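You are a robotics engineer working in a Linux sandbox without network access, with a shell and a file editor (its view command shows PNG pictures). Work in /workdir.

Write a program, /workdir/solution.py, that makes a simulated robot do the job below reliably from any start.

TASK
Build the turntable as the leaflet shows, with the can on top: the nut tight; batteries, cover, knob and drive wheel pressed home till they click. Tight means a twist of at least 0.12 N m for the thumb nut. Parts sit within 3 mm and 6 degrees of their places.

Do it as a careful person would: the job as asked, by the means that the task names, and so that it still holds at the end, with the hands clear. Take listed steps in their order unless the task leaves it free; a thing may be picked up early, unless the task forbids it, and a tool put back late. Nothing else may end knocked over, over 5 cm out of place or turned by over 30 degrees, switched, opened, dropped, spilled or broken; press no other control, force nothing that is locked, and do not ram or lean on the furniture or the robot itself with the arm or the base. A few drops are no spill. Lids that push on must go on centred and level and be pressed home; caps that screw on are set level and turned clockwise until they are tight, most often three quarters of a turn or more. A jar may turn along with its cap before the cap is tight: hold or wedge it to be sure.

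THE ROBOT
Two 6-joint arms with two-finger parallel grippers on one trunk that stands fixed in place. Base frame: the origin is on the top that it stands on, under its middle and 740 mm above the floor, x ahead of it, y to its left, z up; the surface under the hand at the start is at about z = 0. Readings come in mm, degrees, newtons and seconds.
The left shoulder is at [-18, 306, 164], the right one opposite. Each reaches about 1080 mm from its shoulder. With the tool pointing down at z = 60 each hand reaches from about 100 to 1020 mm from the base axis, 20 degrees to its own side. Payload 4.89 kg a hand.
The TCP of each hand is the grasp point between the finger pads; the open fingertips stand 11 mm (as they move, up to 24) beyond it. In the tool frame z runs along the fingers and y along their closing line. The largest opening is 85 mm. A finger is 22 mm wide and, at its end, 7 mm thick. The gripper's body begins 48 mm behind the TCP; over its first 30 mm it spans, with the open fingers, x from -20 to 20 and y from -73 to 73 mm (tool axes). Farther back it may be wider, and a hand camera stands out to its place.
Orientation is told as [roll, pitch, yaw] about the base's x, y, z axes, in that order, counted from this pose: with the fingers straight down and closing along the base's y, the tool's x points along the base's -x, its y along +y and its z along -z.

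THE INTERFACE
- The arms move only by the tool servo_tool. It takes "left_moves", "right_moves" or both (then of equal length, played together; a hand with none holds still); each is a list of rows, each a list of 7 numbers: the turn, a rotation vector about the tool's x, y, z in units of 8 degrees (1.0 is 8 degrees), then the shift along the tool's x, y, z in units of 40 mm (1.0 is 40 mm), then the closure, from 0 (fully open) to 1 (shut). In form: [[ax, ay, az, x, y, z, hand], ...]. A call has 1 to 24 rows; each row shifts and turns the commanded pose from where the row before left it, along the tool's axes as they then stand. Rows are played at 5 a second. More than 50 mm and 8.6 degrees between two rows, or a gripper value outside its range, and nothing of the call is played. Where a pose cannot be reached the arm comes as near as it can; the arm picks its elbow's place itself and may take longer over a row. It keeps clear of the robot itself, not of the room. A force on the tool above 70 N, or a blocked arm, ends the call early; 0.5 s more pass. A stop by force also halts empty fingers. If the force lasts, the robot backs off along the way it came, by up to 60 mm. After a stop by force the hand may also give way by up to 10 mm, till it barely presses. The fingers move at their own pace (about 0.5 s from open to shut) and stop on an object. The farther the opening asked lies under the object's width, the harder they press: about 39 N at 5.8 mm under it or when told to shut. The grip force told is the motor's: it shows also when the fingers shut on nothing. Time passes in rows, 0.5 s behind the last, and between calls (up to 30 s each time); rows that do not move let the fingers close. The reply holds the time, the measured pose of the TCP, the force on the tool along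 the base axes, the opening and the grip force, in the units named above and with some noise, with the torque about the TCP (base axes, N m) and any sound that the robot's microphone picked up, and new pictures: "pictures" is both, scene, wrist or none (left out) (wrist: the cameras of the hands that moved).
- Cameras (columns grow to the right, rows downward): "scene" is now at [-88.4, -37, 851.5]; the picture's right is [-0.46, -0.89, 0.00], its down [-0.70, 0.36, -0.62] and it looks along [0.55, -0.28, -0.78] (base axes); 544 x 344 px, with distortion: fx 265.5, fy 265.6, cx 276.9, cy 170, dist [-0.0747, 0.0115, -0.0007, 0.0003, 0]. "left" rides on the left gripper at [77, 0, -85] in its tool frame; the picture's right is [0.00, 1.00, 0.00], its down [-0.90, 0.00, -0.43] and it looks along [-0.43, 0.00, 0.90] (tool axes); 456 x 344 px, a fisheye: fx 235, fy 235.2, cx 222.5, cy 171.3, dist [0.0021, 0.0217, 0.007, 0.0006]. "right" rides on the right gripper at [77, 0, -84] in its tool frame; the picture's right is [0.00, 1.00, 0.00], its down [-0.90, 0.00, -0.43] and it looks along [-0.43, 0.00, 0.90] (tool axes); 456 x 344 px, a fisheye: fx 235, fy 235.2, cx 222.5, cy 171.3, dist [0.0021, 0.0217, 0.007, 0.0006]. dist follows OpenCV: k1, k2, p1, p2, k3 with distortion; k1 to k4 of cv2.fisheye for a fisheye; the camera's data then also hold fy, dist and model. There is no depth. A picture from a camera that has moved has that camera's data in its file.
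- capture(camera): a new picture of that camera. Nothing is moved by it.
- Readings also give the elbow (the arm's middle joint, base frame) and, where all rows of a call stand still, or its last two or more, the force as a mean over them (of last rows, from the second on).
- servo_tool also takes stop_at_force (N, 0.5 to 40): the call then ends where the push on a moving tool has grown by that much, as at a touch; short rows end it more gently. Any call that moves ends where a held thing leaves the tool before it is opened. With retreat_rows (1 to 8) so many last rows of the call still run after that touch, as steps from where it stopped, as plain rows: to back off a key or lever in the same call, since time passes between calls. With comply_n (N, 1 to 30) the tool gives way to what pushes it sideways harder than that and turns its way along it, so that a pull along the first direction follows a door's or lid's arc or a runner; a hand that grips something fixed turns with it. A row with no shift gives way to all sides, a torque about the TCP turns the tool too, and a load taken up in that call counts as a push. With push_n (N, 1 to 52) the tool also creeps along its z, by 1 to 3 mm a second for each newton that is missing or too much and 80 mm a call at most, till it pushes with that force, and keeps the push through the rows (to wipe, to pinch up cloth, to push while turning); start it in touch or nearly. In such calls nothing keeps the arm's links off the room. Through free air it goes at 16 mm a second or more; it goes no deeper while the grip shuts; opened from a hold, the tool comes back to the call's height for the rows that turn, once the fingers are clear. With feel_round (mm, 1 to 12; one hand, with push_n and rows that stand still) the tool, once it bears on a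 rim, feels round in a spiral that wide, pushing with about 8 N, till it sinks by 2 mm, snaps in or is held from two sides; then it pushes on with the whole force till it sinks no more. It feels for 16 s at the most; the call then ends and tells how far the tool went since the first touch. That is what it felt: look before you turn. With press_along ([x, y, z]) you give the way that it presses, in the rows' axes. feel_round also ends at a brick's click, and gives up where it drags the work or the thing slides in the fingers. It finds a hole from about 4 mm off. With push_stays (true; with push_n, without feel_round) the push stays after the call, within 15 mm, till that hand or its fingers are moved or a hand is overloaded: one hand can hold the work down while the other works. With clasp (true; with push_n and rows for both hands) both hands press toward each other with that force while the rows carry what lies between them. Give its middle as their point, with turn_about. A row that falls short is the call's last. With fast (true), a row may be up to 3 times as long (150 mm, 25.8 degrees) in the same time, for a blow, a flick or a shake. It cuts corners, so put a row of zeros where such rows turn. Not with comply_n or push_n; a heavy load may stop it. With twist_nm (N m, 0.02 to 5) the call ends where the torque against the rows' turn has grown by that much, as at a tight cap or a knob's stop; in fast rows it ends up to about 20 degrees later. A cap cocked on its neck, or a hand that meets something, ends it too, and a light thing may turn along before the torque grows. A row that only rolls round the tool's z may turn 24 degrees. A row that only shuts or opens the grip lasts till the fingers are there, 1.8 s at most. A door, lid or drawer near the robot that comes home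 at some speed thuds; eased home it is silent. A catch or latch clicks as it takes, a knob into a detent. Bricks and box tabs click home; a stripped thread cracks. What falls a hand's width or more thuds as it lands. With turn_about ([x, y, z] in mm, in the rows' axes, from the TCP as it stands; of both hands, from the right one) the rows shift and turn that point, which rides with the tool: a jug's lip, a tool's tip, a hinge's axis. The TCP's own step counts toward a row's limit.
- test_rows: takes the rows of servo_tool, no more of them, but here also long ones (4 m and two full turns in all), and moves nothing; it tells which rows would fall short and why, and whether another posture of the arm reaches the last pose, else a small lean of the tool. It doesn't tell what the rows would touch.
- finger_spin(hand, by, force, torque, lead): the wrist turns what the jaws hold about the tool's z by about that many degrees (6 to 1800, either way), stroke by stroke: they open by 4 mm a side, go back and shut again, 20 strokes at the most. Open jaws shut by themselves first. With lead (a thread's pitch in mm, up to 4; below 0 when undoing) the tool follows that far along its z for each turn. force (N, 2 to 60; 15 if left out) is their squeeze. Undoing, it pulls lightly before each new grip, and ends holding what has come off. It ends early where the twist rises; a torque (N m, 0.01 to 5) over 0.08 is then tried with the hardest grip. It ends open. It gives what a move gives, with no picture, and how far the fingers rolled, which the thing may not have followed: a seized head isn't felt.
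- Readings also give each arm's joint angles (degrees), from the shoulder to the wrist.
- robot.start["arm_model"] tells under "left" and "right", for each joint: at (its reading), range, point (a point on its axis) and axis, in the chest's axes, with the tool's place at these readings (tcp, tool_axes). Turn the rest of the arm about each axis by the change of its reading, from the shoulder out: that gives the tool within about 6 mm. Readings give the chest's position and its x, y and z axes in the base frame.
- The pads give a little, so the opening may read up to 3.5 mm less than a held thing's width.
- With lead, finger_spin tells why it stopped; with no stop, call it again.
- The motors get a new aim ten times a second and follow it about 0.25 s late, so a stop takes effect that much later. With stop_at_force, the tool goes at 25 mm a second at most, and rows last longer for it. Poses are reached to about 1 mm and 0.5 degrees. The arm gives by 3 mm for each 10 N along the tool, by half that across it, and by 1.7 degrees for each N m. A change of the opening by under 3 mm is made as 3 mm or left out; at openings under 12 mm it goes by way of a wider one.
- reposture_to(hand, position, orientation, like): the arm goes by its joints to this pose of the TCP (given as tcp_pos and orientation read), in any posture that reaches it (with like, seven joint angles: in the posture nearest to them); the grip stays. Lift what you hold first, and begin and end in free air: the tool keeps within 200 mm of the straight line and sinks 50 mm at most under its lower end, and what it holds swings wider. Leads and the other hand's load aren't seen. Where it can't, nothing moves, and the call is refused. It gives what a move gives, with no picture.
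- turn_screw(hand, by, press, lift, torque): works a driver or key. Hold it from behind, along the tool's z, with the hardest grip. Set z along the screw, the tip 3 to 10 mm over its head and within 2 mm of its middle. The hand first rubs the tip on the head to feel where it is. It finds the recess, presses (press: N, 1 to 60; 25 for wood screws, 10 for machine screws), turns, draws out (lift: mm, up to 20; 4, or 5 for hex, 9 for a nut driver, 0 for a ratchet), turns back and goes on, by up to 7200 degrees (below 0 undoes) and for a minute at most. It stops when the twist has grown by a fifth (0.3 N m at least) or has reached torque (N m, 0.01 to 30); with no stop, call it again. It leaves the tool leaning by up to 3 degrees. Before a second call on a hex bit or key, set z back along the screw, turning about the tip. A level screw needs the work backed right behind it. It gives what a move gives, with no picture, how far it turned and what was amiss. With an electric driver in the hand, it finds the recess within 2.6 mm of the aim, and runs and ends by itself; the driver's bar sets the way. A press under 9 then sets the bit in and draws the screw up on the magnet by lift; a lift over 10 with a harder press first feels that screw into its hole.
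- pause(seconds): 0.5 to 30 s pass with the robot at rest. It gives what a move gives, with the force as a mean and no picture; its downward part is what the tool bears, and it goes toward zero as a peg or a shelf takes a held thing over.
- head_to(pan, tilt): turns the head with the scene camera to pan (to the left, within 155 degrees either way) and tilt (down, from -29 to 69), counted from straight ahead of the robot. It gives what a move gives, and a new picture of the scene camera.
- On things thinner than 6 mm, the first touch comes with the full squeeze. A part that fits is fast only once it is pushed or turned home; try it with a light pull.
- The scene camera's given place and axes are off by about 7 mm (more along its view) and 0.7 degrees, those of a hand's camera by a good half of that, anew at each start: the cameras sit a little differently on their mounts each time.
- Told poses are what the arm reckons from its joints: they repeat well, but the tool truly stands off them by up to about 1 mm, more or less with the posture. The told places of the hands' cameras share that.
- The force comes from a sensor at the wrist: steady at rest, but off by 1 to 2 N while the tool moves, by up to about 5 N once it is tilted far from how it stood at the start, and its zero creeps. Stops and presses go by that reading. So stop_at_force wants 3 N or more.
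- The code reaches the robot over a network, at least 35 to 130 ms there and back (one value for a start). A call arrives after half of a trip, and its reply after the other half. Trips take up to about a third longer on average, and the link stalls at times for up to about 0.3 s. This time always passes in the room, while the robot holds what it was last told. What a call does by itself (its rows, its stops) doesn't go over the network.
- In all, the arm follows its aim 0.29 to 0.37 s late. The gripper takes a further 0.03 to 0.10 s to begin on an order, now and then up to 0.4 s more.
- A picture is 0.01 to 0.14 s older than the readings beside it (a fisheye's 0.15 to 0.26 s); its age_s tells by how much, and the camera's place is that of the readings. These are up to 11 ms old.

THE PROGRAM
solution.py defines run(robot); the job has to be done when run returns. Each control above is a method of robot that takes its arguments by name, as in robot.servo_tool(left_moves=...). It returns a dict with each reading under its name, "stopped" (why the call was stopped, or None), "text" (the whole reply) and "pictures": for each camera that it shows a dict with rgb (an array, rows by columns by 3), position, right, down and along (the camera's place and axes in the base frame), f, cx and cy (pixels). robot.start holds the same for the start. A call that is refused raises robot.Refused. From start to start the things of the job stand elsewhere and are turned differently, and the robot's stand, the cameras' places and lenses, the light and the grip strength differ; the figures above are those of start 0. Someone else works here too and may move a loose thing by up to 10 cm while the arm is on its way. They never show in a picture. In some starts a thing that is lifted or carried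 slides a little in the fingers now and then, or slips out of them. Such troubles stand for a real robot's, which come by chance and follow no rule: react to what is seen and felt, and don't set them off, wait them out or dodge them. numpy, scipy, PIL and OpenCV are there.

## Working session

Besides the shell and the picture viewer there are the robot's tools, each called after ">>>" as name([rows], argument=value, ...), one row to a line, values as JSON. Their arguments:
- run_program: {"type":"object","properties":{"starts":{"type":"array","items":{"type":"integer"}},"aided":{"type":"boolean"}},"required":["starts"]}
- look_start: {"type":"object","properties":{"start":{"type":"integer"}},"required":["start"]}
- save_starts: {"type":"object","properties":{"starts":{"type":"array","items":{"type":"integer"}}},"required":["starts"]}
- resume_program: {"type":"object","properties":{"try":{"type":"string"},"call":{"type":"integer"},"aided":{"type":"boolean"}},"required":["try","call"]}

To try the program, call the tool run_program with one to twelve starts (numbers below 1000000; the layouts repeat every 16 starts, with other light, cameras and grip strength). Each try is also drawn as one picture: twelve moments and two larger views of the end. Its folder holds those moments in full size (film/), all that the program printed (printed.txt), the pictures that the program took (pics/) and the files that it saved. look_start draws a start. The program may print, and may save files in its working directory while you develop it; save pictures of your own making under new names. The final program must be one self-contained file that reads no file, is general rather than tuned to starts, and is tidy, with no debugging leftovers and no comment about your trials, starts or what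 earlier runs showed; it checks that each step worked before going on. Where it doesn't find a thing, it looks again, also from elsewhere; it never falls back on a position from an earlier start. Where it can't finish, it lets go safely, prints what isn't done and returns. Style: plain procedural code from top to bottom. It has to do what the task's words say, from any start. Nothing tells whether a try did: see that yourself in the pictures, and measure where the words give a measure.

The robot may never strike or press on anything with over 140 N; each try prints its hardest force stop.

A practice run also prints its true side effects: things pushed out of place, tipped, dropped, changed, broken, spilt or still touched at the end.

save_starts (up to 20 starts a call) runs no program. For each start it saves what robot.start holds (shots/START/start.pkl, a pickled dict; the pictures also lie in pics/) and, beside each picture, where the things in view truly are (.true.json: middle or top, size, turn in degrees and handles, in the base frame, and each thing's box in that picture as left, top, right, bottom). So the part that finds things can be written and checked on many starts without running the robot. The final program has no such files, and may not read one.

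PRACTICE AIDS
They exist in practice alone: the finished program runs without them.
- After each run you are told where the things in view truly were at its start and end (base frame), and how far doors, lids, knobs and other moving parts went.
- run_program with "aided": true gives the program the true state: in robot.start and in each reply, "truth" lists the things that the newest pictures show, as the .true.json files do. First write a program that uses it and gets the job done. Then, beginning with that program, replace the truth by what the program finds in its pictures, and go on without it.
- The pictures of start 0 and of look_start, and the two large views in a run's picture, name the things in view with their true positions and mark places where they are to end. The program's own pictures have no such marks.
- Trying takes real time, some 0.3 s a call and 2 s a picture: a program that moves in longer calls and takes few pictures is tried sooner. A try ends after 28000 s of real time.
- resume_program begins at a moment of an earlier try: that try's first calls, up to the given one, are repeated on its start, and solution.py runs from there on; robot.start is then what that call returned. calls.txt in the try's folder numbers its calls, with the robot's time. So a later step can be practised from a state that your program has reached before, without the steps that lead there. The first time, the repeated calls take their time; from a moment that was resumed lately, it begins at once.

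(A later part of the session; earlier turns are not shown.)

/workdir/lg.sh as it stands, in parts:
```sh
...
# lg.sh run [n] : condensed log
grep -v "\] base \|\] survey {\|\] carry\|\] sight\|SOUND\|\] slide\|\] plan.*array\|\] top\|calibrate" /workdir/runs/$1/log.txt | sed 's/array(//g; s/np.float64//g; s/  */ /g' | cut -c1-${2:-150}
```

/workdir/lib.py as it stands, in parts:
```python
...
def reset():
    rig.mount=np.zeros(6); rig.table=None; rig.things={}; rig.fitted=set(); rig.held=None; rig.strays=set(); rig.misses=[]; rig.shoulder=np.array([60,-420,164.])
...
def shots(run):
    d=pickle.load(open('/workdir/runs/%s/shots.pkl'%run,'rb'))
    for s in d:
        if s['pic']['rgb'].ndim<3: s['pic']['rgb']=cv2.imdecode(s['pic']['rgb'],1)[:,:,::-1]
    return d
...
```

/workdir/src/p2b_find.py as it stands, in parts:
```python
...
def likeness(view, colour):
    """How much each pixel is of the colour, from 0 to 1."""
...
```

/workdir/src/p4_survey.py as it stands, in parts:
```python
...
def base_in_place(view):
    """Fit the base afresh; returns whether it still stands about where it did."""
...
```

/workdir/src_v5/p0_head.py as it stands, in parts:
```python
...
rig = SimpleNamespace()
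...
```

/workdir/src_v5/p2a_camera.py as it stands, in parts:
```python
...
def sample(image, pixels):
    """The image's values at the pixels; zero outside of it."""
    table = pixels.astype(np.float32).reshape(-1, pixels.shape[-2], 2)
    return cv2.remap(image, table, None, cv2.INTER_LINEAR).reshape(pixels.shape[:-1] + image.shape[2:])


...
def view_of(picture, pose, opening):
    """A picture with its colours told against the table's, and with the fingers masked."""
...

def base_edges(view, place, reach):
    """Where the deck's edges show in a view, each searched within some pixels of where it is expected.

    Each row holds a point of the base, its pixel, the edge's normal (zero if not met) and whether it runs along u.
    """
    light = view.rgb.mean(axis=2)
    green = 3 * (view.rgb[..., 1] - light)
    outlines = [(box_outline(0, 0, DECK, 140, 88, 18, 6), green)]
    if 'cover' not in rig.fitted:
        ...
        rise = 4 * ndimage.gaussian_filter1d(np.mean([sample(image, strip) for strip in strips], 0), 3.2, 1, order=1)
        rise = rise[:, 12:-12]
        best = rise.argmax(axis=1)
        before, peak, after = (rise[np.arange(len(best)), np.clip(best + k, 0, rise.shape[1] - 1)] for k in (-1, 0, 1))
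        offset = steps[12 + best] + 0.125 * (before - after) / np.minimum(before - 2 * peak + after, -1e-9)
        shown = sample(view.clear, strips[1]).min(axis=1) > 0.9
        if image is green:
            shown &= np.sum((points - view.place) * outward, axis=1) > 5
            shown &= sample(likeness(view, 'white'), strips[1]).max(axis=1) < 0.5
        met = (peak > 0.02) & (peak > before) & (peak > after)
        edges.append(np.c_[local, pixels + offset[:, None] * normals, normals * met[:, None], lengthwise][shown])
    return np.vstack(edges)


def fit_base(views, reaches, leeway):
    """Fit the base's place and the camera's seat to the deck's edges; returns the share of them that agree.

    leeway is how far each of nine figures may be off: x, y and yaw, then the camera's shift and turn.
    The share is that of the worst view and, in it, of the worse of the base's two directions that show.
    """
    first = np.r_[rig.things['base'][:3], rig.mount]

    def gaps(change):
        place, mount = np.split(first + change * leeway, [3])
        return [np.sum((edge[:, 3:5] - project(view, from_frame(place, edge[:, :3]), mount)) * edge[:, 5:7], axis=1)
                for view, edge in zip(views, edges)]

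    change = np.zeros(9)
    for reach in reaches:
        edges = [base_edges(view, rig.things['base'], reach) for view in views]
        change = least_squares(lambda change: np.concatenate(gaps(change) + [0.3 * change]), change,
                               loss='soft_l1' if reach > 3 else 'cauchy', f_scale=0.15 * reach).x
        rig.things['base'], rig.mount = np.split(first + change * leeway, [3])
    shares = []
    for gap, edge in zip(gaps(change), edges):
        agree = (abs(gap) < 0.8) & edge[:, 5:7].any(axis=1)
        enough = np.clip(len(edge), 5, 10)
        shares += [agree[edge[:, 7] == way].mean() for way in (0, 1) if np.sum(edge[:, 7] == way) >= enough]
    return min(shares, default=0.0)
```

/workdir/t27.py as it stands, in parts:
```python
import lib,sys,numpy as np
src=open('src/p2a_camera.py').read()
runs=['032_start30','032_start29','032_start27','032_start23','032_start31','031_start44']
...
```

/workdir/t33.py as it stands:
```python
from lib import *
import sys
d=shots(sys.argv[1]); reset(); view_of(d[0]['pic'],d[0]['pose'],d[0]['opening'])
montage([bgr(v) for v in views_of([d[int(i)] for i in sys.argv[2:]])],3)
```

>>> run_program(starts=[79,64,65,66,67,69,71,72,73,75,93,94])

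```text
start 79: the program ran to its end; ended at 991 s after 640 calls; force stops 0; side effects: none; picture: runs/039_start79/film.png
truly, at the start (base frame, mm): turntable base middle [319.0, -536.0, 40.0], turned -110.0 degrees; motor middle [94.0, -705.0, 21.0], turned -167.0 degrees; roller middle [233.0, -175.0, 16.0], turned -92.0 degrees; roller middle [231.0, -219.0, 16.0], turned -92.0 degrees; roller middle [230.0, -263.0, 16.0], turned -92.0 degrees; roller middle [228.0, -307.0, 16.0], turned -92.0 degrees; ball bearing middle [35.0, -754.0, 5.0], turned 146.0 degrees; platter middle [433.0, -286.0, 11.0], turned -177.0 degrees; plinth middle [366.0, -751.0, 20.0], turned 169.0 degrees; display can middle [378.0, -874.0, 64.0], turned -87.0 degrees; battery middle [168.0, -194.0, 15.0], turned -92.0 degrees; battery middle [165.0, -282.0, 15.0], turned -92.0 degrees; battery cover middle [251.0, -897.0, 8.0], turned -119.0 degrees; speed knob middle [92.0, -649.0, 9.0], turned 174.0 degrees; drive wheel middle [41.0, -658.0, 6.0], turned -171.0 degrees; thumb nut middle [176.0, -729.0, 6.0], turned 141.0 degrees
truly, at the end (base frame, mm): turntable base middle [318.0, -535.0, 40.0], turned -110.0 degrees; roller middle [320.0, -531.0, 41.0], turned 70.0 degrees; roller middle [384.0, -501.0, 41.0], turned 161.0 degrees; roller middle [290.0, -466.0, 41.0], turned 161.0 degrees; roller middle [353.0, -437.0, 41.0], turned 70.0 degrees; platter middle [337.0, -484.0, 60.0], turned 148.0 degrees; plinth middle [337.0, -484.0, 77.0], turned -166.0 degrees; display can middle [337.0, -484.0, 154.0], turned -46.0 degrees; battery middle [336.0, -635.0, 21.0], turned -110.0 degrees; battery middle [312.0, -627.0, 21.0], turned -110.0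 degrees; battery cover middle [324.0, -631.0, 38.0], turned -110.0 degrees; speed knob middle [243.0, -602.0, 43.0], turned -145.0 degrees; drive wheel middle [369.0, -559.0, 52.0], turned -116.0 degrees; turntable leaflet middle [556.0, -629.0, 133.0], turned -99.0 degrees; trivet base middle [330.0, 275.0, 9.0], turned -97.0 degrees; trivet leaflet middle [615.0, 227.0, 133.0], turned -97.0 degrees
Trouble: the cover has been moved.
done

start 64: the program ran to its end; ended at 961 s after 586 calls; force stops 0; side effects: none; picture: runs/039_start64/film.png
truly, at the start (base frame, mm): turntable base middle [306.0, -493.0, 40.0], turned -97.0 degrees; motor middle [148.0, -558.0, 21.0], turned 168.0 degrees; roller middle [243.0, -156.0, 16.0], turned -88.0 degrees; roller middle [245.0, -200.0, 16.0], turned -88.0 degrees; roller middle [247.0, -244.0, 16.0], turned -88.0 degrees; roller middle [249.0, -288.0, 16.0], turned -88.0 degrees; ball bearing middle [160.0, -702.0, 5.0], turned -169.0 degrees; platter middle [381.0, -208.0, 11.0], turned 172.0 degrees; plinth middle [395.0, -743.0, 20.0], turned -176.0 degrees; display can middle [480.0, -824.0, 64.0], turned -102.0 degrees; battery middle [180.0, -181.0, 15.0], turned -88.0 degrees; battery middle [184.0, -269.0, 15.0], turned -88.0 degrees; battery cover middle [367.0, -855.0, 8.0], turned -107.0 degrees; speed knob middle [254.0, -732.0, 9.0], turned -180.0 degrees; drive wheel middle [264.0, -783.0, 6.0], turned -153.0 degrees; thumb nut middle [247.0, -680.0, 6.0], turned 164.0 degrees
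truly, at the end (base frame, mm): turntable base middle [305.0, -492.0, 40.0], turned -96.0 degrees; roller middle [317.0, -387.0, 41.0], turned 84.0 degrees; roller middle [306.0, -487.0, 41.0], turned 84.0 degrees; roller middle [262.0, -432.0, 41.0], turned 175.0 degrees; roller middle [362.0, -442.0, 41.0], turned 174.0 degrees; platter middle [311.0, -437.0, 60.0], turned 121.0 degrees; plinth middle [311.0, -437.0, 77.0], turned -152.0 degrees; display can middle [311.0, -437.0, 154.0], turned -79.0 degrees; battery middle [346.0, -585.0, 21.0], turned -96.0 degrees; battery middle [321.0, -582.0, 21.0], turned -96.0 degrees; battery cover middle [333.0, -583.0, 38.0], turned -96.0 degrees; speed knob middle [248.0, -574.0, 43.0], turned 174.0 degrees; drive wheel middle [361.0, -503.0, 52.0], turned -114.0 degrees; thumb nut middle [311.0, -437.0, 78.0], turned -151.0 degrees; trivet leaflet middle [569.0, 317.0, 133.0], turned -89.0 degrees; turntable leaflet middle [556.0, -535.0, 133.0], turned -94.0 degrees
done

start 65: the program ran to its end; ended at 970 s after 615 calls; force stops 0; side effects: none; picture: runs/039_start65/film.png
truly, at the start (base frame, mm): turntable base middle [312.0, -486.0, 40.0], turned -85.0 degrees; motor middle [328.0, -676.0, 21.0], turned -168.0 degrees; roller middle [195.0, -144.0, 16.0], turned -84.0 degrees; roller middle [199.0, -188.0, 16.0], turned -84.0 degrees; roller middle [204.0, -232.0, 16.0], turned -84.0 degrees; roller middle [209.0, -276.0, 16.0], turned -84.0 degrees; ball bearing middle [177.0, -672.0, 5.0], turned -173.0 degrees; platter middle [501.0, -232.0, 11.0], turned 153.0 degrees; plinth middle [368.0, -753.0, 20.0], turned 178.0 degrees; display can middle [406.0, -865.0,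 64.0], turned -88.0 degrees; battery middle [133.0, -173.0, 15.0], turned -84.0 degrees; battery middle [143.0, -261.0, 15.0], turned -84.0 degrees; battery cover middle [307.0, -847.0, 8.0], turned -92.0 degrees; speed knob middle [202.0, -749.0, 9.0], turned 161.0 degrees; drive wheel middle [148.0, -749.0, 6.0], turned 163.0 degrees; thumb nut middle [252.0, -702.0, 6.0], turned -146.0 degrees
truly, at the end (base frame, mm): turntable base middle [311.0, -485.0, 40.0], turned -84.0 degrees; motor middle [368.0, -485.0, 35.0], turned -148.0 degrees; roller middle [300.0, -381.0, 41.0], turned 96.0 degrees; roller middle [311.0, -480.0, 41.0], turned 96.0 degrees; roller middle [256.0, -436.0, 41.0], turned -175.0 degrees; roller middle [356.0, -426.0, 41.0], turned 7.0 degrees; platter middle [306.0, -431.0, 60.0], turned 84.0 degrees; plinth middle [306.0, -432.0, 77.0], turned -176.0 degrees; display can middle [306.0, -432.0, 154.0], turned -67.0 degrees; battery middle [345.0, -570.0, 21.0], turned -85.0 degrees; battery middle [370.0, -568.0, 21.0], turned -83.0 degrees; battery cover middle [358.0, -569.0, 38.0], turned -84.0 degrees; speed knob middle [272.0, -578.0, 43.0], turned 121.0 degrees; thumb nut middle [306.0, -431.0, 78.0], turned -90.0 degrees; trivet leaflet middle [594.0, 290.0, 133.0], turned -92.0 degrees; trivet base middle [306.0, 315.0, 9.0], turned -92.0 degrees
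done

start 66: the program ran to its end; ended at 966 s after 628 calls; force stops 0; side effects: none; picture: runs/039_start66/film.png
truly, at the start (base frame, mm): turntable base middle [332.0, -526.0, 40.0], turned -86.0 degrees; motor middle [188.0, -589.0, 21.0], turned 175.0 degrees; roller middle [307.0, -204.0, 16.0], turned -97.0 degrees; roller middle [302.0, -248.0, 16.0], turned -97.0 degrees; roller middle [296.0, -291.0, 16.0], turned -97.0 degrees; roller middle [291.0, -335.0, 16.0], turned -97.0 degrees; ball bearing middle [326.0, -700.0, 5.0], turned -166.0 degrees; platter middle [464.0, -202.0, 11.0], turned -156.0 degrees; plinth middle [421.0, -716.0, 20.0], turned 178.0 degrees; display can middle [434.0, -794.0, 64.0], turned -92.0 degrees; battery middle [241.0, -218.0, 15.0], turned -97.0 degrees; battery middle [230.0, -306.0, 15.0], turned -97.0 degrees; battery cover middle [320.0, -859.0, 8.0], turned -120.0 degrees; speed knob middle [339.0, -746.0, 9.0], turned -172.0 degrees; drive wheel middle [230.0, -782.0, 6.0], turned -156.0 degrees; thumb nut middle [198.0, -655.0, 6.0], turned 152.0 degrees
truly, at the end (base frame, mm): turntable base middle [331.0, -525.0, 40.0], turned -86.0 degrees; motor middle [388.0, -526.0, 35.0], turned -50.0 degrees; roller middle [330.0, -520.0, 41.0], turned 95.0 degrees; roller middle [278.0, -474.0, 41.0], turned -176.0 degrees; roller middle [323.0, -420.0, 41.0], turned 94.0 degrees; roller middle [377.0, -466.0, 41.0], turned -176.0 degrees; ball bearing middle [327.0, -470.0, 44.0], turned -132.0 degrees; platter middle [327.0, -470.0, 60.0], turned 148.0 degrees; plinth middle [326.0, -471.0, 77.0], turned 167.0 degrees; display can middle [326.0, -471.0, 154.0], turned -73.0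 degrees; battery middle [363.0, -611.0, 21.0], turned -85.0 degrees; battery middle [388.0, -609.0, 21.0], turned -86.0 degrees; battery cover middle [375.0, -610.0, 38.0], turned -86.0 degrees; speed knob middle [290.0, -616.0, 43.0], turned -168.0 degrees; trivet leaflet middle [569.0, 299.0, 133.0], turned -88.0 degrees; trivet base middle [280.0, 306.0, 9.0], turned -88.0 degrees
Trouble: the motor is not where it was.
done

start 67: the program ran to its end; ended at 1092 s after 692 calls; force stops 0; side effects: none; picture: runs/039_start67/film.png
truly, at the start (base frame, mm): turntable base middle [340.0, -469.0, 40.0], turned -75.0 degrees; motor middle [201.0, -580.0, 21.0], turned -179.0 degrees; roller middle [322.0, -131.0, 16.0], turned -91.0 degrees; roller middle [321.0, -175.0, 16.0], turned -91.0 degrees; roller middle [320.0, -219.0, 16.0], turned -91.0 degrees; roller middle [319.0, -263.0, 16.0], turned -91.0 degrees; ball bearing middle [199.0, -701.0, 5.0], turned -172.0 degrees; platter middle [578.0, -232.0, 11.0], turned -174.0 degrees; plinth middle [478.0, -702.0, 20.0], turned 178.0 degrees; display can middle [465.0, -785.0, 64.0], turned -68.0 degrees; battery middle [257.0, -151.0, 15.0], turned -91.0 degrees; battery middle [256.0, -239.0, 15.0], turned -91.0 degrees; battery cover middle [372.0, -822.0, 8.0], turned -76.0 degrees; speed knob middle [288.0, -762.0, 9.0], turned -157.0 degrees; drive wheel middle [214.0, -746.0, 6.0], turned -170.0 degrees; thumb nut middle [408.0, -691.0, 6.0], turned -147.0 degrees
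truly, at the end (base frame, mm): turntable base middle [339.0, -468.0, 40.0], turned -75.0 degrees; motor middle [395.0, -460.0, 35.0], turned -149.0 degrees; roller middle [338.0, -464.0, 41.0], turned 105.0 degrees; roller middle [312.0, -367.0, 41.0], turned 105.0 degrees; roller middle [277.0, -428.0, 41.0], turned -165.0 degrees; roller middle [374.0, -403.0, 41.0], turned -164.0 degrees; platter middle [326.0, -415.0, 60.0], turned 96.0 degrees; plinth middle [326.0, -415.0, 77.0], turned -152.0 degrees; display can middle [325.0, -415.0, 154.0], turned -38.0 degrees; battery middle [411.0, -541.0, 21.0], turned -75.0 degrees; battery middle [386.0, -547.0, 21.0], turned -75.0 degrees; battery cover middle [399.0, -544.0, 38.0], turned -75.0 degrees; speed knob middle [315.0, -566.0, 43.0], turned -140.0 degrees; thumb nut middle [325.0, -415.0, 78.0], turned -121.0 degrees; trivet leaflet middle [569.0, 341.0, 133.0], turned -86.0 degrees; trivet base middle [280.0, 336.0, 9.0], turned -86.0 degrees
Trouble: the nut does not go into its seat.
done

start 69: the program ran to its end; ended at 982 s after 574 calls; force stops 0; side effects: none; picture: runs/039_start69/film.png
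truly, at the start (base frame, mm): turntable base middle [298.0, -490.0, 40.0], turned -101.0 degrees; motor middle [145.0, -630.0, 21.0], turned -149.0 degrees; roller middle [308.0, -160.0, 16.0], turned -112.0 degrees; roller middle [291.0, -201.0, 16.0], turned -112.0 degrees; roller middle [275.0, -242.0, 16.0], turned -112.0 degrees; roller middle [258.0, -283.0, 16.0], turned -112.0 degrees; ball bearing middle [315.0, -689.0, 5.0], turned -151.0 degrees; platter middle [463.0, -211.0, 11.0], turned -148.0 degrees; plinth middle [389.0, -720.0, 20.0], turned 154.0 degrees; display can middle [519.0, -812.0, 64.0], turned -101.0 degrees; battery middle [240.0, -157.0, 15.0], turned -112.0 degrees; battery middle [207.0, -238.0, 15.0], turned -112.0 degrees; battery cover middle [319.0, -848.0, 8.0], turned -113.0 degrees; speed knob middle [292.0, -757.0, 9.0], turned 176.0 degrees; drive wheel middle [200.0, -756.0, 6.0], turned 163.0 degrees; thumb nut middle [215.0, -694.0, 6.0], turned 154.0 degrees
truly, at the end (base frame, mm): turntable base middle [297.0, -489.0, 40.0], turned -101.0 degrees; motor middle [351.0, -505.0, 35.0], turned -69.0 degrees; roller middle [297.0, -485.0, 41.0], turned 79.0 degrees; roller middle [317.0, -386.0, 41.0], turned 80.0 degrees; roller middle [258.0, -426.0, 41.0], turned 169.0 degrees; roller middle [356.0, -444.0, 41.0], turned 169.0 degrees; ball bearing middle [307.0, -435.0, 44.0], turned -131.0 degrees; platter middle [307.0, -435.0, 60.0], turned 141.0 degrees; plinth middle [307.0, -435.0, 77.0], turned 173.0 degrees; display can middle [307.0, -435.0, 154.0], turned -82.0 degrees; battery middle [330.0, -585.0, 21.0], turned -101.0 degrees; battery middle [305.0, -580.0, 21.0], turned -101.0 degrees; battery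 cover middle [318.0, -583.0, 38.0], turned -101.0 degrees; speed knob middle [233.0, -567.0, 43.0], turned 151.0 degrees; drive wheel middle [351.0, -505.0, 52.0], turned -148.0 degrees; thumb nut middle [307.0, -435.0, 78.0], turned -154.0 degrees
done

start 71: the program ran to its end; ended at 1144 s after 685 calls; force stops 0; side effects: none; picture: runs/039_start71/film.png
truly, at the start (base frame, mm): turntable base middle [309.0, -487.0, 40.0], turned -105.0 degrees; motor middle [252.0, -698.0, 21.0], turned -172.0 degrees; roller middle [218.0, -136.0, 16.0], turned -77.0 degrees; roller middle [229.0, -179.0, 16.0], turned -77.0 degrees; roller middle [239.0, -222.0, 16.0], turned -77.0 degrees; roller middle [249.0, -265.0, 16.0], turned -77.0 degrees; ball bearing middle [166.0, -791.0, 5.0], turned 168.0 degrees; platter middle [377.0, -193.0, 11.0], turned 178.0 degrees; plinth middle [372.0, -737.0, 20.0], turned -164.0 degrees; display can middle [459.0, -790.0, 64.0], turned -129.0 degrees; battery middle [161.0, -172.0, 15.0], turned -77.0 degrees; battery middle [181.0, -258.0, 15.0], turned -77.0 degrees; battery cover middle [323.0, -869.0, 8.0], turned -108.0 degrees; speed knob middle [340.0, -676.0, 9.0], turned -179.0 degrees; drive wheel middle [181.0, -735.0, 6.0], turned -155.0 degrees; thumb nut middle [201.0, -688.0, 6.0], turned 169.0 degrees
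truly, at the end (base frame, mm): turntable base middle [309.0, -486.0, 40.0], turned -105.0 degrees; roller middle [336.0, -385.0, 41.0], turned 75.0 degrees; roller middle [310.0, -482.0, 41.0], turned 75.0 degrees; roller middle [371.0, -446.0, 41.0], turned 165.0 degrees; roller middle [275.0, -421.0, 41.0], turned -15.0 degrees; platter middle [323.0, -433.0, 60.0], turned 133.0 degrees; plinth middle [323.0, -433.0, 77.0], turned -119.0 degrees; display can middle [322.0, -433.0, 154.0], turned -99.0 degrees; battery middle [335.0, -584.0, 21.0], turned -105.0 degrees; battery middle [311.0, -578.0, 21.0], turned -105.0 degrees; battery cover middle [323.0, -581.0, 38.0], turned -105.0 degrees; speed knob middle [240.0, -559.0, 43.0], turned -134.0 degrees; drive wheel middle [362.0, -506.0, 52.0], turned -110.0 degrees; trivet leaflet middle [566.0, 315.0, 133.0], turned -89.0 degrees; trivet base middle [277.0, 324.0, 9.0], turned -89.0 degrees; turntable leaflet middle [624.0, -536.0, 133.0], turned -90.0 degrees
Trouble: the battery 2 slipped out.
done

start 72: the program ran to its end; ended at 919 s after 572 calls; force stops 1, the hardest at 70 N; side effects: none; picture: runs/039_start72/film.png
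truly, at the start (base frame, mm): turntable base middle [364.0, -474.0, 40.0], turned -99.0 degrees; motor middle [179.0, -626.0, 21.0], turned -179.0 degrees; roller middle [281.0, -135.0, 16.0], turned -105.0 degrees; roller middle [269.0, -178.0, 16.0], turned -105.0 degrees; roller middle [257.0, -220.0, 16.0], turned -105.0 degrees; roller middle [246.0, -262.0, 16.0], turned -105.0 degrees; ball bearing middle [129.0, -668.0, 5.0], turned 167.0 degrees; platter middle [466.0, -184.0, 11.0], turned 160.0 degrees; plinth middle [419.0, -683.0, 20.0], turned 162.0 degrees; display can middle [524.0, -785.0, 64.0], turned -123.0 degrees; battery middle [213.0, -139.0, 15.0], turned -105.0 degrees; battery middle [190.0, -224.0, 15.0], turned -105.0 degrees; battery cover middle [399.0, -840.0, 8.0], turned -68.0 degrees; speed knob middle [336.0, -759.0, 9.0], turned -170.0 degrees; drive wheel middle [215.0, -764.0, 6.0], turned -155.0 degrees; thumb nut middle [301.0, -680.0, 6.0], turned 158.0 degrees
truly, at the end (base frame, mm): turntable base middle [363.0, -473.0, 40.0], turned -99.0 degrees; roller middle [378.0, -369.0, 41.0], turned 81.0 degrees; roller middle [363.0, -468.0, 41.0], turned 81.0 degrees; roller middle [421.0, -426.0, 41.0], turned 171.0 degrees; roller middle [322.0, -411.0, 41.0], turned 171.0 degrees; platter middle [371.0, -419.0, 60.0], turned 121.0 degrees; plinth middle [370.0, -419.0, 77.0], turned -162.0 degrees; display can middle [370.0, -418.0, 154.0], turned -86.0 degrees; battery middle [399.0, -568.0, 21.0], turned -98.0 degrees; battery middle [374.0, -564.0, 21.0], turned -98.0 degrees; battery cover middle [387.0, -566.0, 38.0], turned -99.0 degrees; speed knob middle [302.0, -553.0, 43.0], turned -150.0 degrees; drive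 wheel middle [417.0, -487.0, 52.0], turned -89.0 degrees; trivet leaflet middle [549.0, 340.0, 133.0], turned -87.0 degrees; turntable leaflet middle [601.0, -520.0, 133.0], turned -86.0 degrees; trivet base middle [260.0, 341.0, 9.0], turned -87.0 degrees
done

start 73: the program ran to its end; ended at 1035 s after 604 calls; force stops 0; side effects: none; picture: runs/039_start73/film.png
truly, at the start (base frame, mm): turntable base middle [329.0, -482.0, 40.0], turned -106.0 degrees; motor middle [150.0, -647.0, 21.0], turned -160.0 degrees; roller middle [261.0, -146.0, 16.0], turned -99.0 degrees; roller middle [255.0, -190.0, 16.0], turned -99.0 degrees; roller middle [248.0, -233.0, 16.0], turned -99.0 degrees; roller middle [241.0, -277.0, 16.0], turned -99.0 degrees; ball bearing middle [209.0, -736.0, 5.0], turned 150.0 degrees; platter middle [381.0, -153.0, 11.0], turned -175.0 degrees; plinth middle [407.0, -697.0, 20.0], turned 171.0 degrees; display can middle [457.0, -769.0, 64.0], turned -83.0 degrees; battery middle [195.0, -158.0, 15.0], turned -99.0 degrees; battery middle [181.0, -245.0, 15.0], turned -99.0 degrees; battery cover middle [323.0, -859.0, 8.0], turned -88.0 degrees; speed knob middle [260.0, -753.0, 9.0], turned 179.0 degrees; drive wheel middle [332.0, -790.0, 6.0], turned 161.0 degrees; thumb nut middle [241.0, -682.0, 6.0], turned -176.0 degrees
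truly, at the end (base frame, mm): turntable base middle [383.0, -467.0, 40.0], turned -103.0 degrees; roller middle [384.0, -462.0, 41.0], turned 76.0 degrees; roller middle [407.0, -364.0, 41.0], turned -103.0 degrees; roller middle [348.0, -402.0, 41.0], turned 167.0 degrees; roller middle [445.0, -425.0, 41.0], turned 167.0 degrees; platter middle [396.0, -413.0, 60.0], turned 142.0 degrees; plinth middle [396.0, -414.0, 77.0], turned -111.0 degrees; display can middle [395.0, -414.0, 154.0], turned -52.0 degrees; battery middle [412.0, -564.0, 21.0], turned -104.0 degrees; battery cover middle [400.0, -561.0, 38.0], turned -103.0 degrees; speed knob middle [316.0, -541.0, 43.0], turned 166.0 degrees; drive wheel middle [436.0, -484.0, 52.0], turned -152.0 degrees; trivet leaflet middle [560.0, 332.0, 133.0], turned -87.0 degrees; turntable leaflet middle [634.0, -509.0, 133.0], turned -88.0 degrees; trivet base middle [271.0, 333.0, 9.0], turned -87.0 degrees; trivet frame middle [328.0, 80.0, 6.0], turned -87.0 degrees
done

start 75: the program ran to its end; ended at 915 s after 579 calls; force stops 0; side effects: none; picture: runs/039_start75/film.png
truly, at the start (base frame, mm): turntable base middle [325.0, -467.0, 40.0], turned -93.0 degrees; motor middle [177.0, -645.0, 21.0], turned 171.0 degrees; roller middle [274.0, -111.0, 16.0], turned -81.0 degrees; roller middle [282.0, -155.0, 16.0], turned -81.0 degrees; roller middle [289.0, -198.0, 16.0], turned -81.0 degrees; roller middle [296.0, -241.0, 16.0], turned -81.0 degrees; ball bearing middle [165.0, -693.0, 5.0], turned 157.0 degrees; platter middle [459.0, -174.0, 11.0], turned 146.0 degrees; plinth middle [400.0, -689.0, 20.0], turned -146.0 degrees; display can middle [460.0, -772.0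, 64.0], turned -111.0 degrees; battery middle [215.0, -143.0, 15.0], turned -81.0 degrees; battery middle [229.0, -230.0, 15.0], turned -81.0 degrees; battery cover middle [341.0, -806.0, 8.0], turned -97.0 degrees; speed knob middle [243.0, -688.0, 9.0], turned -158.0 degrees; drive wheel middle [269.0, -785.0, 6.0], turned 157.0 degrees; thumb nut middle [325.0, -649.0, 6.0], turned -157.0 degrees
truly, at the end (base frame, mm): turntable base middle [324.0, -466.0, 40.0], turned -92.0 degrees; roller middle [324.0, -461.0, 41.0], turned 88.0 degrees; roller middle [328.0, -362.0, 41.0], turned 88.0 degrees; roller middle [377.0, -413.0, 41.0], turned 178.0 degrees; roller middle [277.0, -409.0, 41.0], turned 178.0 degrees; platter middle [326.0, -412.0, 60.0], turned 99.0 degrees; plinth middle [326.0, -412.0, 77.0], turned -88.0 degrees; display can middle [325.0, -412.0, 154.0], turned -83.0 degrees; battery middle [371.0, -556.0, 21.0], turned -92.0 degrees; battery middle [346.0, -555.0, 21.0], turned -92.0 degrees; battery cover middle [359.0, -556.0, 38.0], turned -92.0 degrees; speed knob middle [273.0, -552.0, 43.0], turned -146.0 degrees; thumb nut middle [326.0, -411.0, 78.0], turned -111.0 degrees; trivet leaflet middle [562.0, 334.0, 133.0], turned -88.0 degrees; trivet base middle [273.0, 337.0, 9.0], turned -88.0 degrees; turntable leaflet middle [615.0, -514.0, 133.0], turned -93.0 degrees
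done

start 93: the program ran to its end; ended at 929 s after 601 calls; force stops 0; side effects: none; picture: runs/039_start93/film.png
truly, at the start (base frame, mm): turntable base middle [356.0, -498.0, 40.0], turned -97.0 degrees; motor middle [164.0, -655.0, 21.0], turned 180.0 degrees; roller middle [267.0, -171.0, 16.0], turned -111.0 degrees; roller middle [251.0, -212.0, 16.0], turned -111.0 degrees; roller middle [236.0, -253.0, 16.0], turned -111.0 degrees; roller middle [220.0, -294.0, 16.0], turned -111.0 degrees; ball bearing middle [162.0, -747.0, 5.0], turned -141.0 degrees; platter middle [386.0, -251.0, 11.0], turned 180.0 degrees; plinth middle [424.0, -716.0, 20.0], turned -169.0 degrees; display can middle [440.0, -822.0, 64.0], turned -92.0 degrees; battery middle [199.0, -169.0, 15.0], turned -111.0 degrees; battery middle [168.0, -251.0, 15.0], turned -111.0 degrees; battery cover middle [318.0, -854.0, 8.0], turned -76.0 degrees; speed knob middle [285.0, -771.0, 9.0], turned 165.0 degrees; drive wheel middle [231.0, -693.0, 6.0], turned -164.0 degrees; thumb nut middle [295.0, -686.0, 6.0], turned 167.0 degrees
truly, at the end (base frame, mm): turntable base middle [355.0, -498.0, 40.0], turned -96.0 degrees; roller middle [356.0, -493.0, 41.0], turned 84.0 degrees; roller middle [366.0, -393.0, 41.0], turned 84.0 degrees; roller middle [311.0, -438.0, 41.0], turned 174.0 degrees; roller middle [411.0, -449.0, 41.0], turned 174.0 degrees; platter middle [361.0, -443.0, 60.0], turned 158.0 degrees; plinth middle [360.0, -444.0, 77.0], turned -161.0 degrees; display can middle [361.0, -444.0, 154.0], turned -68.0 degrees; battery middle [395.0, -591.0, 21.0], turned -97.0 degrees; battery middle [370.0, -588.0, 21.0], turned -97.0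 degrees; battery cover middle [383.0, -589.0, 38.0], turned -96.0 degrees; speed knob middle [297.0, -580.0, 43.0], turned 174.0 degrees; drive wheel middle [410.0, -509.0, 52.0], turned -155.0 degrees; trivet leaflet middle [596.0, 302.0, 133.0], turned -90.0 degrees; trivet base middle [307.0, 316.0, 9.0], turned -90.0 degrees; turntable leaflet middle [642.0, -458.0, 133.0], turned -88.0 degrees
done

start 94: the program ran to its end; ended at 1155 s after 746 calls; force stops 0; side effects: none; picture: runs/039_start94/film.png
truly, at the start (base frame, mm): turntable base middle [437.0, -453.0, 40.0], turned -98.0 degrees; motor middle [159.0, -528.0, 21.0], turned 166.0 degrees; roller middle [187.0, -180.0, 16.0], turned -54.0 degrees; roller middle [213.0, -216.0, 16.0], turned -54.0 degrees; roller middle [239.0, -251.0, 16.0], turned -54.0 degrees; roller middle [265.0, -287.0, 16.0], turned -54.0 degrees; ball bearing middle [350.0, -643.0, 5.0], turned -171.0 degrees; platter middle [474.0, -164.0, 11.0], turned 158.0 degrees; plinth middle [414.0, -685.0, 20.0], turned 171.0 degrees; display can middle [534.0, -752.0, 64.0], turned -114.0 degrees; battery middle [149.0, -236.0, 15.0], turned -54.0 degrees; battery middle [200.0, -307.0, 15.0], turned -54.0 degrees; battery cover middle [449.0, -821.0, 8.0], turned -72.0 degrees; speed knob middle [256.0, -704.0, 9.0], turned 165.0 degrees; drive wheel middle [303.0, -700.0, 6.0], turned -175.0 degrees; thumb nut middle [273.0, -617.0, 6.0], turned -142.0 degrees
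truly, at the end (base frame, mm): turntable base middle [435.0, -453.0, 40.0], turned -97.0 degrees; roller middle [436.0, -449.0, 41.0], turned 83.0 degrees; roller middle [448.0, -349.0, 41.0], turned -97.0 degrees; roller middle [393.0, -392.0, 41.0], turned -7.0 degrees; roller middle [492.0, -405.0, 41.0], turned -7.0 degrees; ball bearing middle [442.0, -399.0, 44.0], turned -133.0 degrees; platter middle [442.0, -399.0, 60.0], turned 121.0 degrees; plinth middle [442.0, -399.0, 77.0], turned -152.0 degrees; display can middle [442.0, -399.0, 154.0], turned -91.0 degrees; battery middle [450.0, -544.0, 21.0], turned -97.0 degrees; battery middle [475.0, -547.0, 21.0], turned -97.0 degrees; battery cover middle [462.0, -545.0, 38.0], turned -97.0 degrees; speed knob middle [377.0, -534.0, 43.0], turned 142.0 degrees; drive wheel middle [490.0, -465.0, 52.0], turned -111.0 degrees; thumb nut middle [442.0, -398.0, 78.0], turned -62.0 degrees; turntable leaflet middle [664.0, -476.0, 133.0], turned -89.0 degrees
Trouble: the cover does not go into its seat.
Trouble: the wheel is not where it was.
done
```

```bash
cd /workdir; python summ.py 039 | cut -c1-520; for r in 67:nut 94:cover; do s=${r%:*}; n=$(grep -n "does not go" runs/039_start$s/log.txt | head -1 | cut -d: -f1); sed -n "$((n-22)),$((n+14))p" runs/039_start$s/log.txt | sed 's/  */ /g' | cut -c1-150; echo; done; grep -B6 -A6 STOPPED runs/039_start72/log.txt | sed 's/  */ /g' | cut -c1-170 | head -14
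```

```text
039_start64 [15]in seat battery 1 [0.86] [-0.8 -4.5] 0.29999999999998295 | [42]base 0.0 [0. 0. 0.] | [44]base 0.0 [0. 0. 0.] | [46]base 0.0 [0. 0. 0.] | [47]base 0.0 [ 1.6 -0.2 -0.3] | [75]in seat can [0.54] [0.3 0.4] 0.0
039_start65 
039_start66 [29]TROUBLE the motor is not where it was [ 190.8 -593.7 75. -60. 4.9 0. ]
039_start67 [34]base 0.4 [-8.6 -6.4 -2. ] | [64]TROUBLE the nut does not go into its seat [ 327.8 -416.4 110.3 -30.3 0.1 -0.2]
039_start69 
039_start71 [17]TROUBLE the battery 2 slipped out [ 214.5 -300.4 69.6 -82.2 0.1 -12.3] | [27]NOT HOME battery 2
039_start72 [15]in seat battery 1 [0.85] [2.2 4.4] -2.25 | [18]STOPPED stopped in row 3 (right hand): the force on the tool passed its limit at 70 N (the readings  | [19]in seat battery 2 [0.86] [0.1 4.5] 1.4999999999999858
039_start73 [11]calibrate 0.01 [ 345.8 -486.6 -118.3]
039_start75 [47]roller 4 sinks
039_start79 [25]TROUBLE the cover has been moved [ 250.7 -897.3 49.9 -119.5 -0.1 0. ] | [81]in seat can [0.58] [0. 0.] 0.0
039_start93 [15]in seat battery 1 [0.9] [-0.4 5.1] -0.15000000000000568 | [19]in seat battery 2 [0.86] [1.4 4.7] -0.45000000000000284 | [71]in seat can [0.56] [ 0. -0.6] 0.0
039_start94 [23]knob 4 sinks | [26]TROUBLE the cover does not go into its seat [ 463.2 -546.2 69.9 -97.8 -0.3 -0.5] | [44]TROUBLE the wheel is not where it was [ 302.7 -701.1 44.7 -75. -0. 0.1]
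[61] base 1.0 [1.7 0.4 0.2]
[61] in seat platter [0.93] [-0.2 0.1] 0.0
[61] plan nut (array([ 408. , -690. , 26.6, -30. , 0. , 0. ]), array([ 326.4, -415.9, 98.6, -30.4, 0. , 0. ]))
[62] sight nut [-0.1 -1. 0. 0. ]
[63] sight nut [0.5 0.1 0. 0. ]
[63] grip nut 24.4 23.5 [-0.5 0.5 0.5 -0.1 -0.1 -0.1] [ 1.2 1. -0.4]
[63] carry 26 [20.1 24. 56.1 56.1 56.1 56.1 77.7 81.1 81.1 81.1 90.1 90.1 90.1] 55.85877881290821
[64] slide 1.4
[64] base 1.0 [-2.8 0.2 0.7]
[64] sunk [-0.1 -0.2 8.2] [-1.7 0.8 6.7]
[64] sunk [ 0.2 -0.1 8.4] [-1.7 0.6 6.4]
[64] sunk [-0.4 -0.1 8.4] [-1.2 -0.3 6.3]
[64] sunk [-0.2 -0.8 8.3] [-0.7 0.8 6.2]
[64] sunk [ 0.2 -0.8 8.3] [-0.8 0.9 6.3]
[64] sunk [ 0. -0.1 8.5] [-1.3 1.2 6.2]
[64] sunk [-0.2 0. 8.3] [-1.6 0.7 6.4]
[64] sunk [-0.2 -0.1 8.3] [-0.8 0.3 6.2]
[64] sunk [-1.1 -1.1 8.6] [-0.6 0. 5.8]
[64] sunk [ 0.1 -2. 10.3] [-1.3 1.7 6.4]
[64] sunk [ 1.5 -0.6 9.8] [-1.5 1.3 6.3]
[64] sunk [1.9 0.6 9.7] [-1.4 0.7 6.2]
[64] sunk [1.4 1.9 9. ] [-1.3 1. 5.3]
[64] TROUBLE the nut does not go into its seat [ 327.8 -416.4 110.3 -30.3 0.1 -0.2]
[64] carry 31 [90.1 90.1 81.1 81.1 71.7 36.6 20.1 20.1 20.1 20.1 20.1] 58.017743138339
[64] sunk [-355.6 60.3 -69.3] [-1.2 -0.5 6.3]
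[65] base 1.0 [ 5.5 -0.8 2.5]
[70] survey again ['nut'] {'nut': array([294., -58., 0., 0.])}
[74] examine nut [294. -58. 6.] 0.74 [293.4 -57.8 0.3] [ -1. -1. 100.]
[74] plan nut (array([293.4, -57.8, 26.6, 41. , 0. , 0. ]), array([ 326.4, -416.1, 98.6, -30.1, 0. , 0. ]))
[74] grip nut 24.8 23.0 [ 0.8 0.1 0.5 -0.1 -0.1 0. ] [ 0.8 1.1 -0.2]
[74] carry 31 [20.1 20.1 20.1 20.1 20.1 36.8 71.7 81.1 81.1 90.1 97. ] 56.439117746480605
[75] slide 0.3
[75] base 1.0 [-3.9 3.4 -3.3]
[75] sunk [0.1 0.2 6.1] [-2. 0.6 6.2]
[75] ['time: 903.4', 'fingers rolled: 1050.0', 'strokes: 7'] [ 326.6 -415.5 103.4 -179.9 -0.5 0.5]
[75] ['time: 963.0', 'fingers rolled: 900.0', 'strokes: 6'] [ 325.4 -415.4 101.9 -180.2 -0.2 0.1]
[75] STOPPED the twist at the wrist rose to the torque asked for

[23] base 0.96 [-1.5 1.4 -1.5]
[23] in seat knob [0.97] [0. 0.] 0.0
[23] plan cover (array([ 446. , -824. , 31.9, -75. , 0. , 0. ]), array([ 462.7, -546. , 61.9, -97.7, 0. , 0. ]))
[24] sight cover [2.3 2.7 3. 0. ]
[25] sight cover [-0. -0.3 0. 0. ]
[25] grip cover 12.0 19.6 [ 0.1 -0.6 0.3 0.1 0. 0. ] [-0.1 -0.1 0.6]
[25] carry 25 [25.8 32.8 50. 50. 50. 50. 50. 50. 50. 50. 42. 42. 52. ] 179.30652836070425
[26] slide 2.4
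[26] base 1.0 [-1.3 4.2 -1.6]
[26] sunk [0.3 0.3 5.4] [-2.1 0.8 7.7]
[26] sunk [-0. 0.4 5.4] [-2.1 0.6 5.1]
[26] sunk [-0.3 0.3 5.5] [-0.4 -0.6 7.4]
[26] sunk [ 0.3 -0.1 5.4] [-0.4 -0.7 7.1]
[26] sunk [0.5 0.1 5.3] [-0.4 1. 5.4]
[26] sunk [0.1 0.4 5.4] [-1.8 1.4 7.5]
[26] sunk [0.2 0.4 5.3] [-2. 0.5 5.1]
[26] sunk [-0.7 0.3 5.4] [-0.3 -0.1 5.4]
[26] sunk [-0.2 -0.1 5.3] [-0.5 -0.3 5.1]
[26] sunk [ 0.2 -0.2 5.4] [-0.5 1.2 5.4]
[26] sunk [ 0.1 -0.1 5.5] [-0.3 1.6 5.1]
[26] sunk [0. 0.5 5.4] [-1.3 0.3 5.2]
[26] sunk [-0. 0.8 5.2] [-2.2 0.3 7.4]
[26] TROUBLE the cover does not go into its seat [ 463.2 -546.2 69.9 -97.8 -0.3 -0.5]
[26] carry 31 [42.7 61.7 61.7 50.7 50.7 50.7 21.7 21.7 21.7 20.7 20.7] 120.25994512326236
[26] sunk [ 287.6 -219.2 -25.7] [0.3 2.4 7.2]
[27] base 1.0 [-3.6 -8.9 -0.1]
[32] survey again ['cover'] {'cover': array([ 206., -800., -90., 0.])}
[36] examine cover [ 206. -800. 11.] 0.59 [ 205.3 -800.8 0.8] [ -0. 0. 100.]
[36] plan cover (array([ 205.3, -800.8, 31.9, -98.3, 0. , 0. ]), array([ 462. , -546.6, 61.9, -97.9, 0. , 0. ]))
[36] grip cover 12.0 20.4 [ 0.1 0.2 0.8 -0.1 -0.1 0.2] [-0.8 -0.6 1.1]
[36] carry 31 [20.2 20.2 21.2 21.2 21.2 50.2 50.2 50.2 61.2 61.2 52. ] 119.1437706957255
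[37] slide 0.5
[37] base 1.0 [2.5 4.8 0.6]
[37] sunk [-0. -0.3 0.6] [ 0.1 -0.2 2.8]
[37] top cover 1.6 0
[37] SOUND {'heard': 'snap'}
[37] pressed cover 0.3 [-3.6 2.6 19.8] True

[16] sight battery 2 [-0.2 1.9 -0.2 0. ]
[17] sight battery 2 [ 0.3 -0.1 0.5 0. ]
[17] grip battery 2 14.0 19.9 [ 0.5 0.2 0.4 -0.1 -0.1 -0.2] [-0.1 0.1 0.6]
[17] carry 36 [40.9 40.9 40.9 40.9 48.9 48.9 61.9 61.9 61.9 61.9 61.9 61.9] 26.24592577107353
[18] slide 0.0
[18] base 0.98 [-0.8 2.1 1. ]
[18] STOPPED stopped in row 3 (right hand): the force on the tool passed its limit at 70 N (the readings are from after the stop); the commanded pose is now the measured 
[18] sunk [-0.5 -0.3 8.1] [-0.6 -0.3 1.2]
[18] top battery 2 6.3 0
[18] SOUND {'heard': 'snap'}
[18] pressed battery 2 0.1 [ 0. 0.4 11.8] True
[19] base 0.96 [ 7.4 2.3 -3.6]
[19] in seat battery 2 [0.86] [0.1 4.5] 1.4999999999999858
--
```

```bash
cd /workdir && grep -E "^\[(39|4[0-8])\]" runs/039_start64/log.txt | sed 's/  */ /g' | cut -c1-170; python t33.py 039_start64 41 42 43 46
```

```text
[39] base 1.0 [-1.3 0.1 0.8]
[39] in seat roller 1 [0.9] [-0.1 0.6] -1.9499999999999886
[39] plan roller 2 (array([ 244. , -156. , 36.9, 75. , 0. , 0. ]), array([ 318.2, -387.9, 61.9, -96.6, 0. , 0. ]))
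[40] sight roller 2 [-1.5 -0.4 19.5 0. ]
[41] sight roller 2 [-0. 0.3 -0.5 0. ]
[41] grip roller 2 16.1 43.3 [-0.7 0.6 0. 0.2 -0.3 -0.1] [-0.5 1.6 0.6]
[41] carry 25 [36. 27.7 29.1 39.7 39.7 39.7 39.7 29.1 38.6 49.7 62.7 62.7 68. ] 41.49556238410952
[42] slide 0.0
[42] base 0.0 [0. 0. 0.]
[43] base 1.0 [-2.8 -4.9 0.6]
[43] carry 19 [289.1 280.9 272.7 264.6 256.6 248.6 240.7 232.8 225. 217.3 209.6 202. 194.4 186.9 179.4 172. 164.6 157.3 150.1] 63.589107940593806
[44] slide 0.0
[44] base 0.0 [0. 0. 0.]
[45] base 1.0 [ 0.7 3.3 -1.4]
[45] carry 19 [289.1 280.9 272.7 264.6 256.5 248.5 240.5 232.7 224.8 217. 209.3 201.7 194.1 186.5 179. 171.6 164.2 156.9 149.6] 63.94697720536203
[46] slide 0.0
[46] base 0.0 [0. 0. 0.]
[46] sunk [-0.2 0.5 -0.1] [-2. 0.2 6.6]
[47] base 0.0 [ 1.6 -0.2 -0.3]
[47] in seat roller 2 [0.97] [0.4 0.9] -2.1000000000000085
[47] plan roller 3 (array([ 253.5, -288.9, 36.6, 75. , 0. , 10. ]), array([ 362. , -443.6, 61.9, -6.7, 0. , 0. ]))
[48] sight roller 3 [-2.7 0. 20.4 0. ]
```

View /workdir/v/a.png

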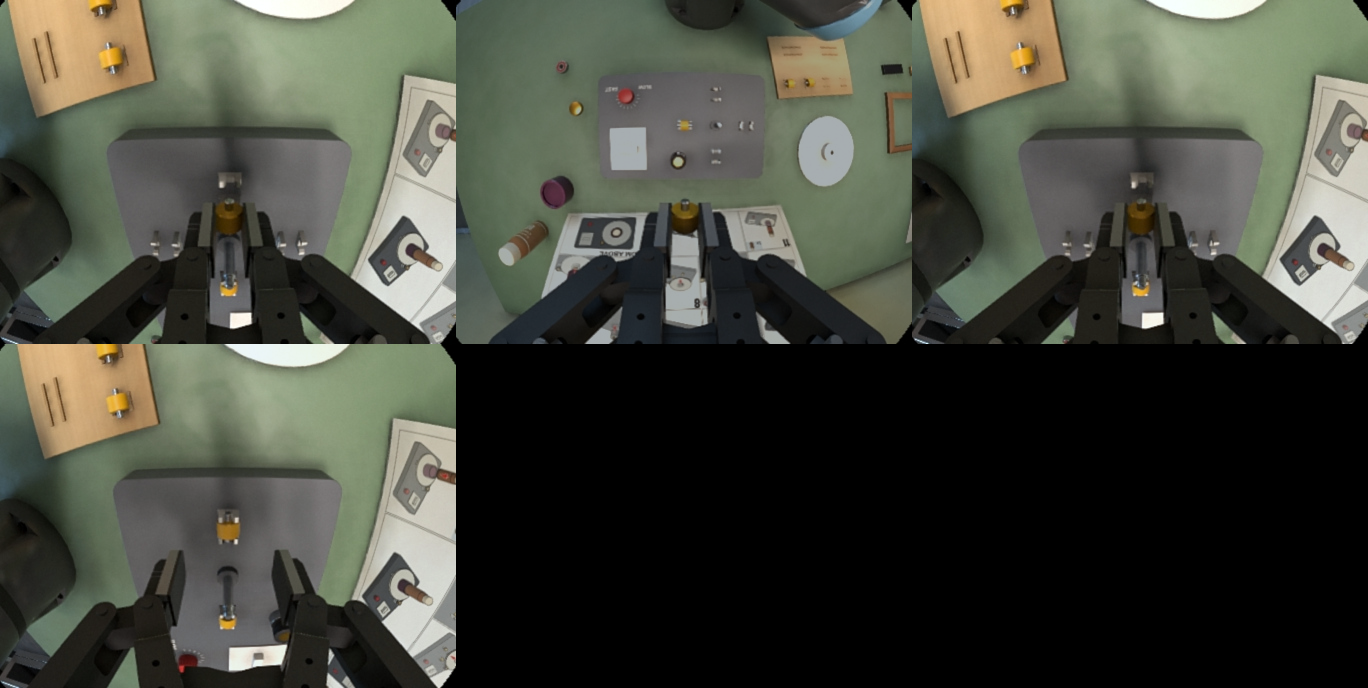

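```bash
cd /workdir && cat > t49.py <<'E'
from lib import *
import lib,sys
src=open('src/p2a_camera.py').read()
old="sample(likeness(view, 'white'), strips[1]).max(axis=1) < 0.5"
fn=src[src.index('def base_edges'):src.index('def fit_base')]
F={}
for k,new in dict(old=old,new="sample(likeness(view, 'white'), strips[1][:, -12:]).max(axis=1) < 0.5").items():
    exec(fn.replace(old,new),lib.__dict__); F[k]=lib.base_edges
R=[]
for f in sorted(sum((glob.glob('runs/%s*/shots.pkl'%a) for a in sys.argv[1:]),[])):
    run=f.split('/')[1]; d=shots(run); reset(); view_of(d[0]['pic'],d[0]['pose'],d[0]['opening'])
    idx=sorted({int(l[1:l.index(']')])-1 for l in open(f.replace('shots.pkl','log.txt')) if '] base ' in l})
    for i in idx:
        s=d[i]; rig.mount=s['mount']; v=view_of(s['pic'],s['pose'],s['opening']); r=[]
        for k in F:
            lib.base_edges=F[k]; rig.things=dict(s['things']); rig.fitted=set(s['fitted']); rig.held=s['held'] and SimpleNamespace(**s['held']); lib.measured=lambda: s['pose']
            lib.note=lambda *a: r.append((a[1],a[2]/10)); base_in_place(v)
        R.append((r[0][0],r[1][0]))
        if min(R[-1])<0.7 or abs(r[0][1]-r[1][1]).max()>0.6: print(run,i,*r[0],*r[1])
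print(len(R),np.mean(R,0))
E
python t49.py 039 > o1.txt & python t49.py 038 > o2.txt; wait; cat o1.txt o2.txt
```

```text
039_start64 41 0.0 [0. 0. 0.] 1.0 [ 0.14 -0.02 -0.05]
039_start64 43 0.0 [0. 0. 0.] 0.96 [ 0.47 -0.04  0.04]
039_start64 45 0.0 [0. 0. 0.] 0.96 [ 0.53 -0.05  0.16]
039_start64 46 0.0 [ 0.16 -0.02 -0.02] 1.0 [ 0.49 -0.05  0.04]
039_start65 53 0.69 [-0.7   0.21  0.07] 0.69 [-0.7   0.21  0.07]
039_start65 54 0.58 [ 0.29 -0.26 -0.02] 0.58 [ 0.29 -0.26 -0.02]
039_start66 44 0.75 [-0.01 -0.1  -0.21] 0.76 [-0.13  0.53 -0.12]
039_start66 59 0.71 [ 0.03 -0.74  0.01] 0.85 [ 0.   -0.   -0.07]
039_start66 60 0.71 [ 0.03 -0.91  0.04] 0.67 [ 0.01 -0.16 -0.55]
039_start67 33 0.55 [-0.87 -0.91 -0.16] 0.55 [-0.87 -0.91 -0.16]
039_start93 17 0.68 [ 0.47  0.42 -0.28] 0.62 [ 0.47  0.43 -0.28]
039_start93 29 0.68 [ 0.39 -0.73  0.35] 0.64 [ 0.19 -0.51  0.04]
039_start93 30 0.63 [ 0.17  1.   -0.08] 0.64 [ 0.02  1.29 -0.33]
039_start93 33 0.65 [ 0.12  0.15 -0.25] 0.63 [ 0.04  0.17 -0.31]
039_start93 38 0.56 [ 0.69 -0.05  0.44] 0.63 [-0.58  0.05 -0.18]
039_start93 41 0.93 [ 1.15 -0.06  0.04] 0.57 [ 0.89 -0.06  0.05]
039_start93 46 0.67 [ 0.41 -0.28  0.02] 0.67 [ 0.41 -0.28  0.02]
039_start93 69 0.69 [-0.28  0.22  0.16] 0.67 [-0.29  0.25  0.17]
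039_start94 44 0.81 [ 0.35 -1.17 -0.48] 0.86 [-0.01 -0.3  -0.04]
039_start94 54 0.93 [-0.29 -0.43 -0.18] 0.84 [-0.33  0.39  0.02]
039_start94 67 0.65 [0.32 0.21 0.06] 0.65 [0.32 0.21 0.06]
375 [0.91 0.92]
038_start68 25 0.94 [-0.09  0.27 -0.29] 0.67 [-0.08  0.31 -0.34]
038_start68 38 0.97 [-0.01  0.    0.05] 0.96 [-0.55 -0.71 -0.13]
038_start86 39 0.82 [ 0.12 -0.76  0.61] 0.69 [ 0.07 -0.25  0.1 ]
038_start86 58 0.0 [ 0.06 -0.09  0.04] 0.68 [-0.    0.37 -0.08]
038_start86 59 0.56 [-0.48 -0.2  -0.  ] 0.58 [-0.47 -0.19  0.  ]
038_start86 60 0.0 [ 0.53  0.49 -0.56] 0.74 [ 0.37  0.46 -0.46]
038_start86 62 0.0 [ 0.94  0.52 -0.27] 0.74 [ 0.97  0.5  -0.3 ]
038_start86 67 0.69 [-0.31  0.13  0.  ] 0.69 [-0.31  0.13  0.  ]
038_start86 70 0.7 [-0.12  0.17 -0.06] 0.65 [-0.14  0.12 -0.03]
038_start90 65 0.93 [-0.29 -1.71 -0.37] 0.92 [-0.27 -0.87 -0.22]
377 [0.92 0.93]
```

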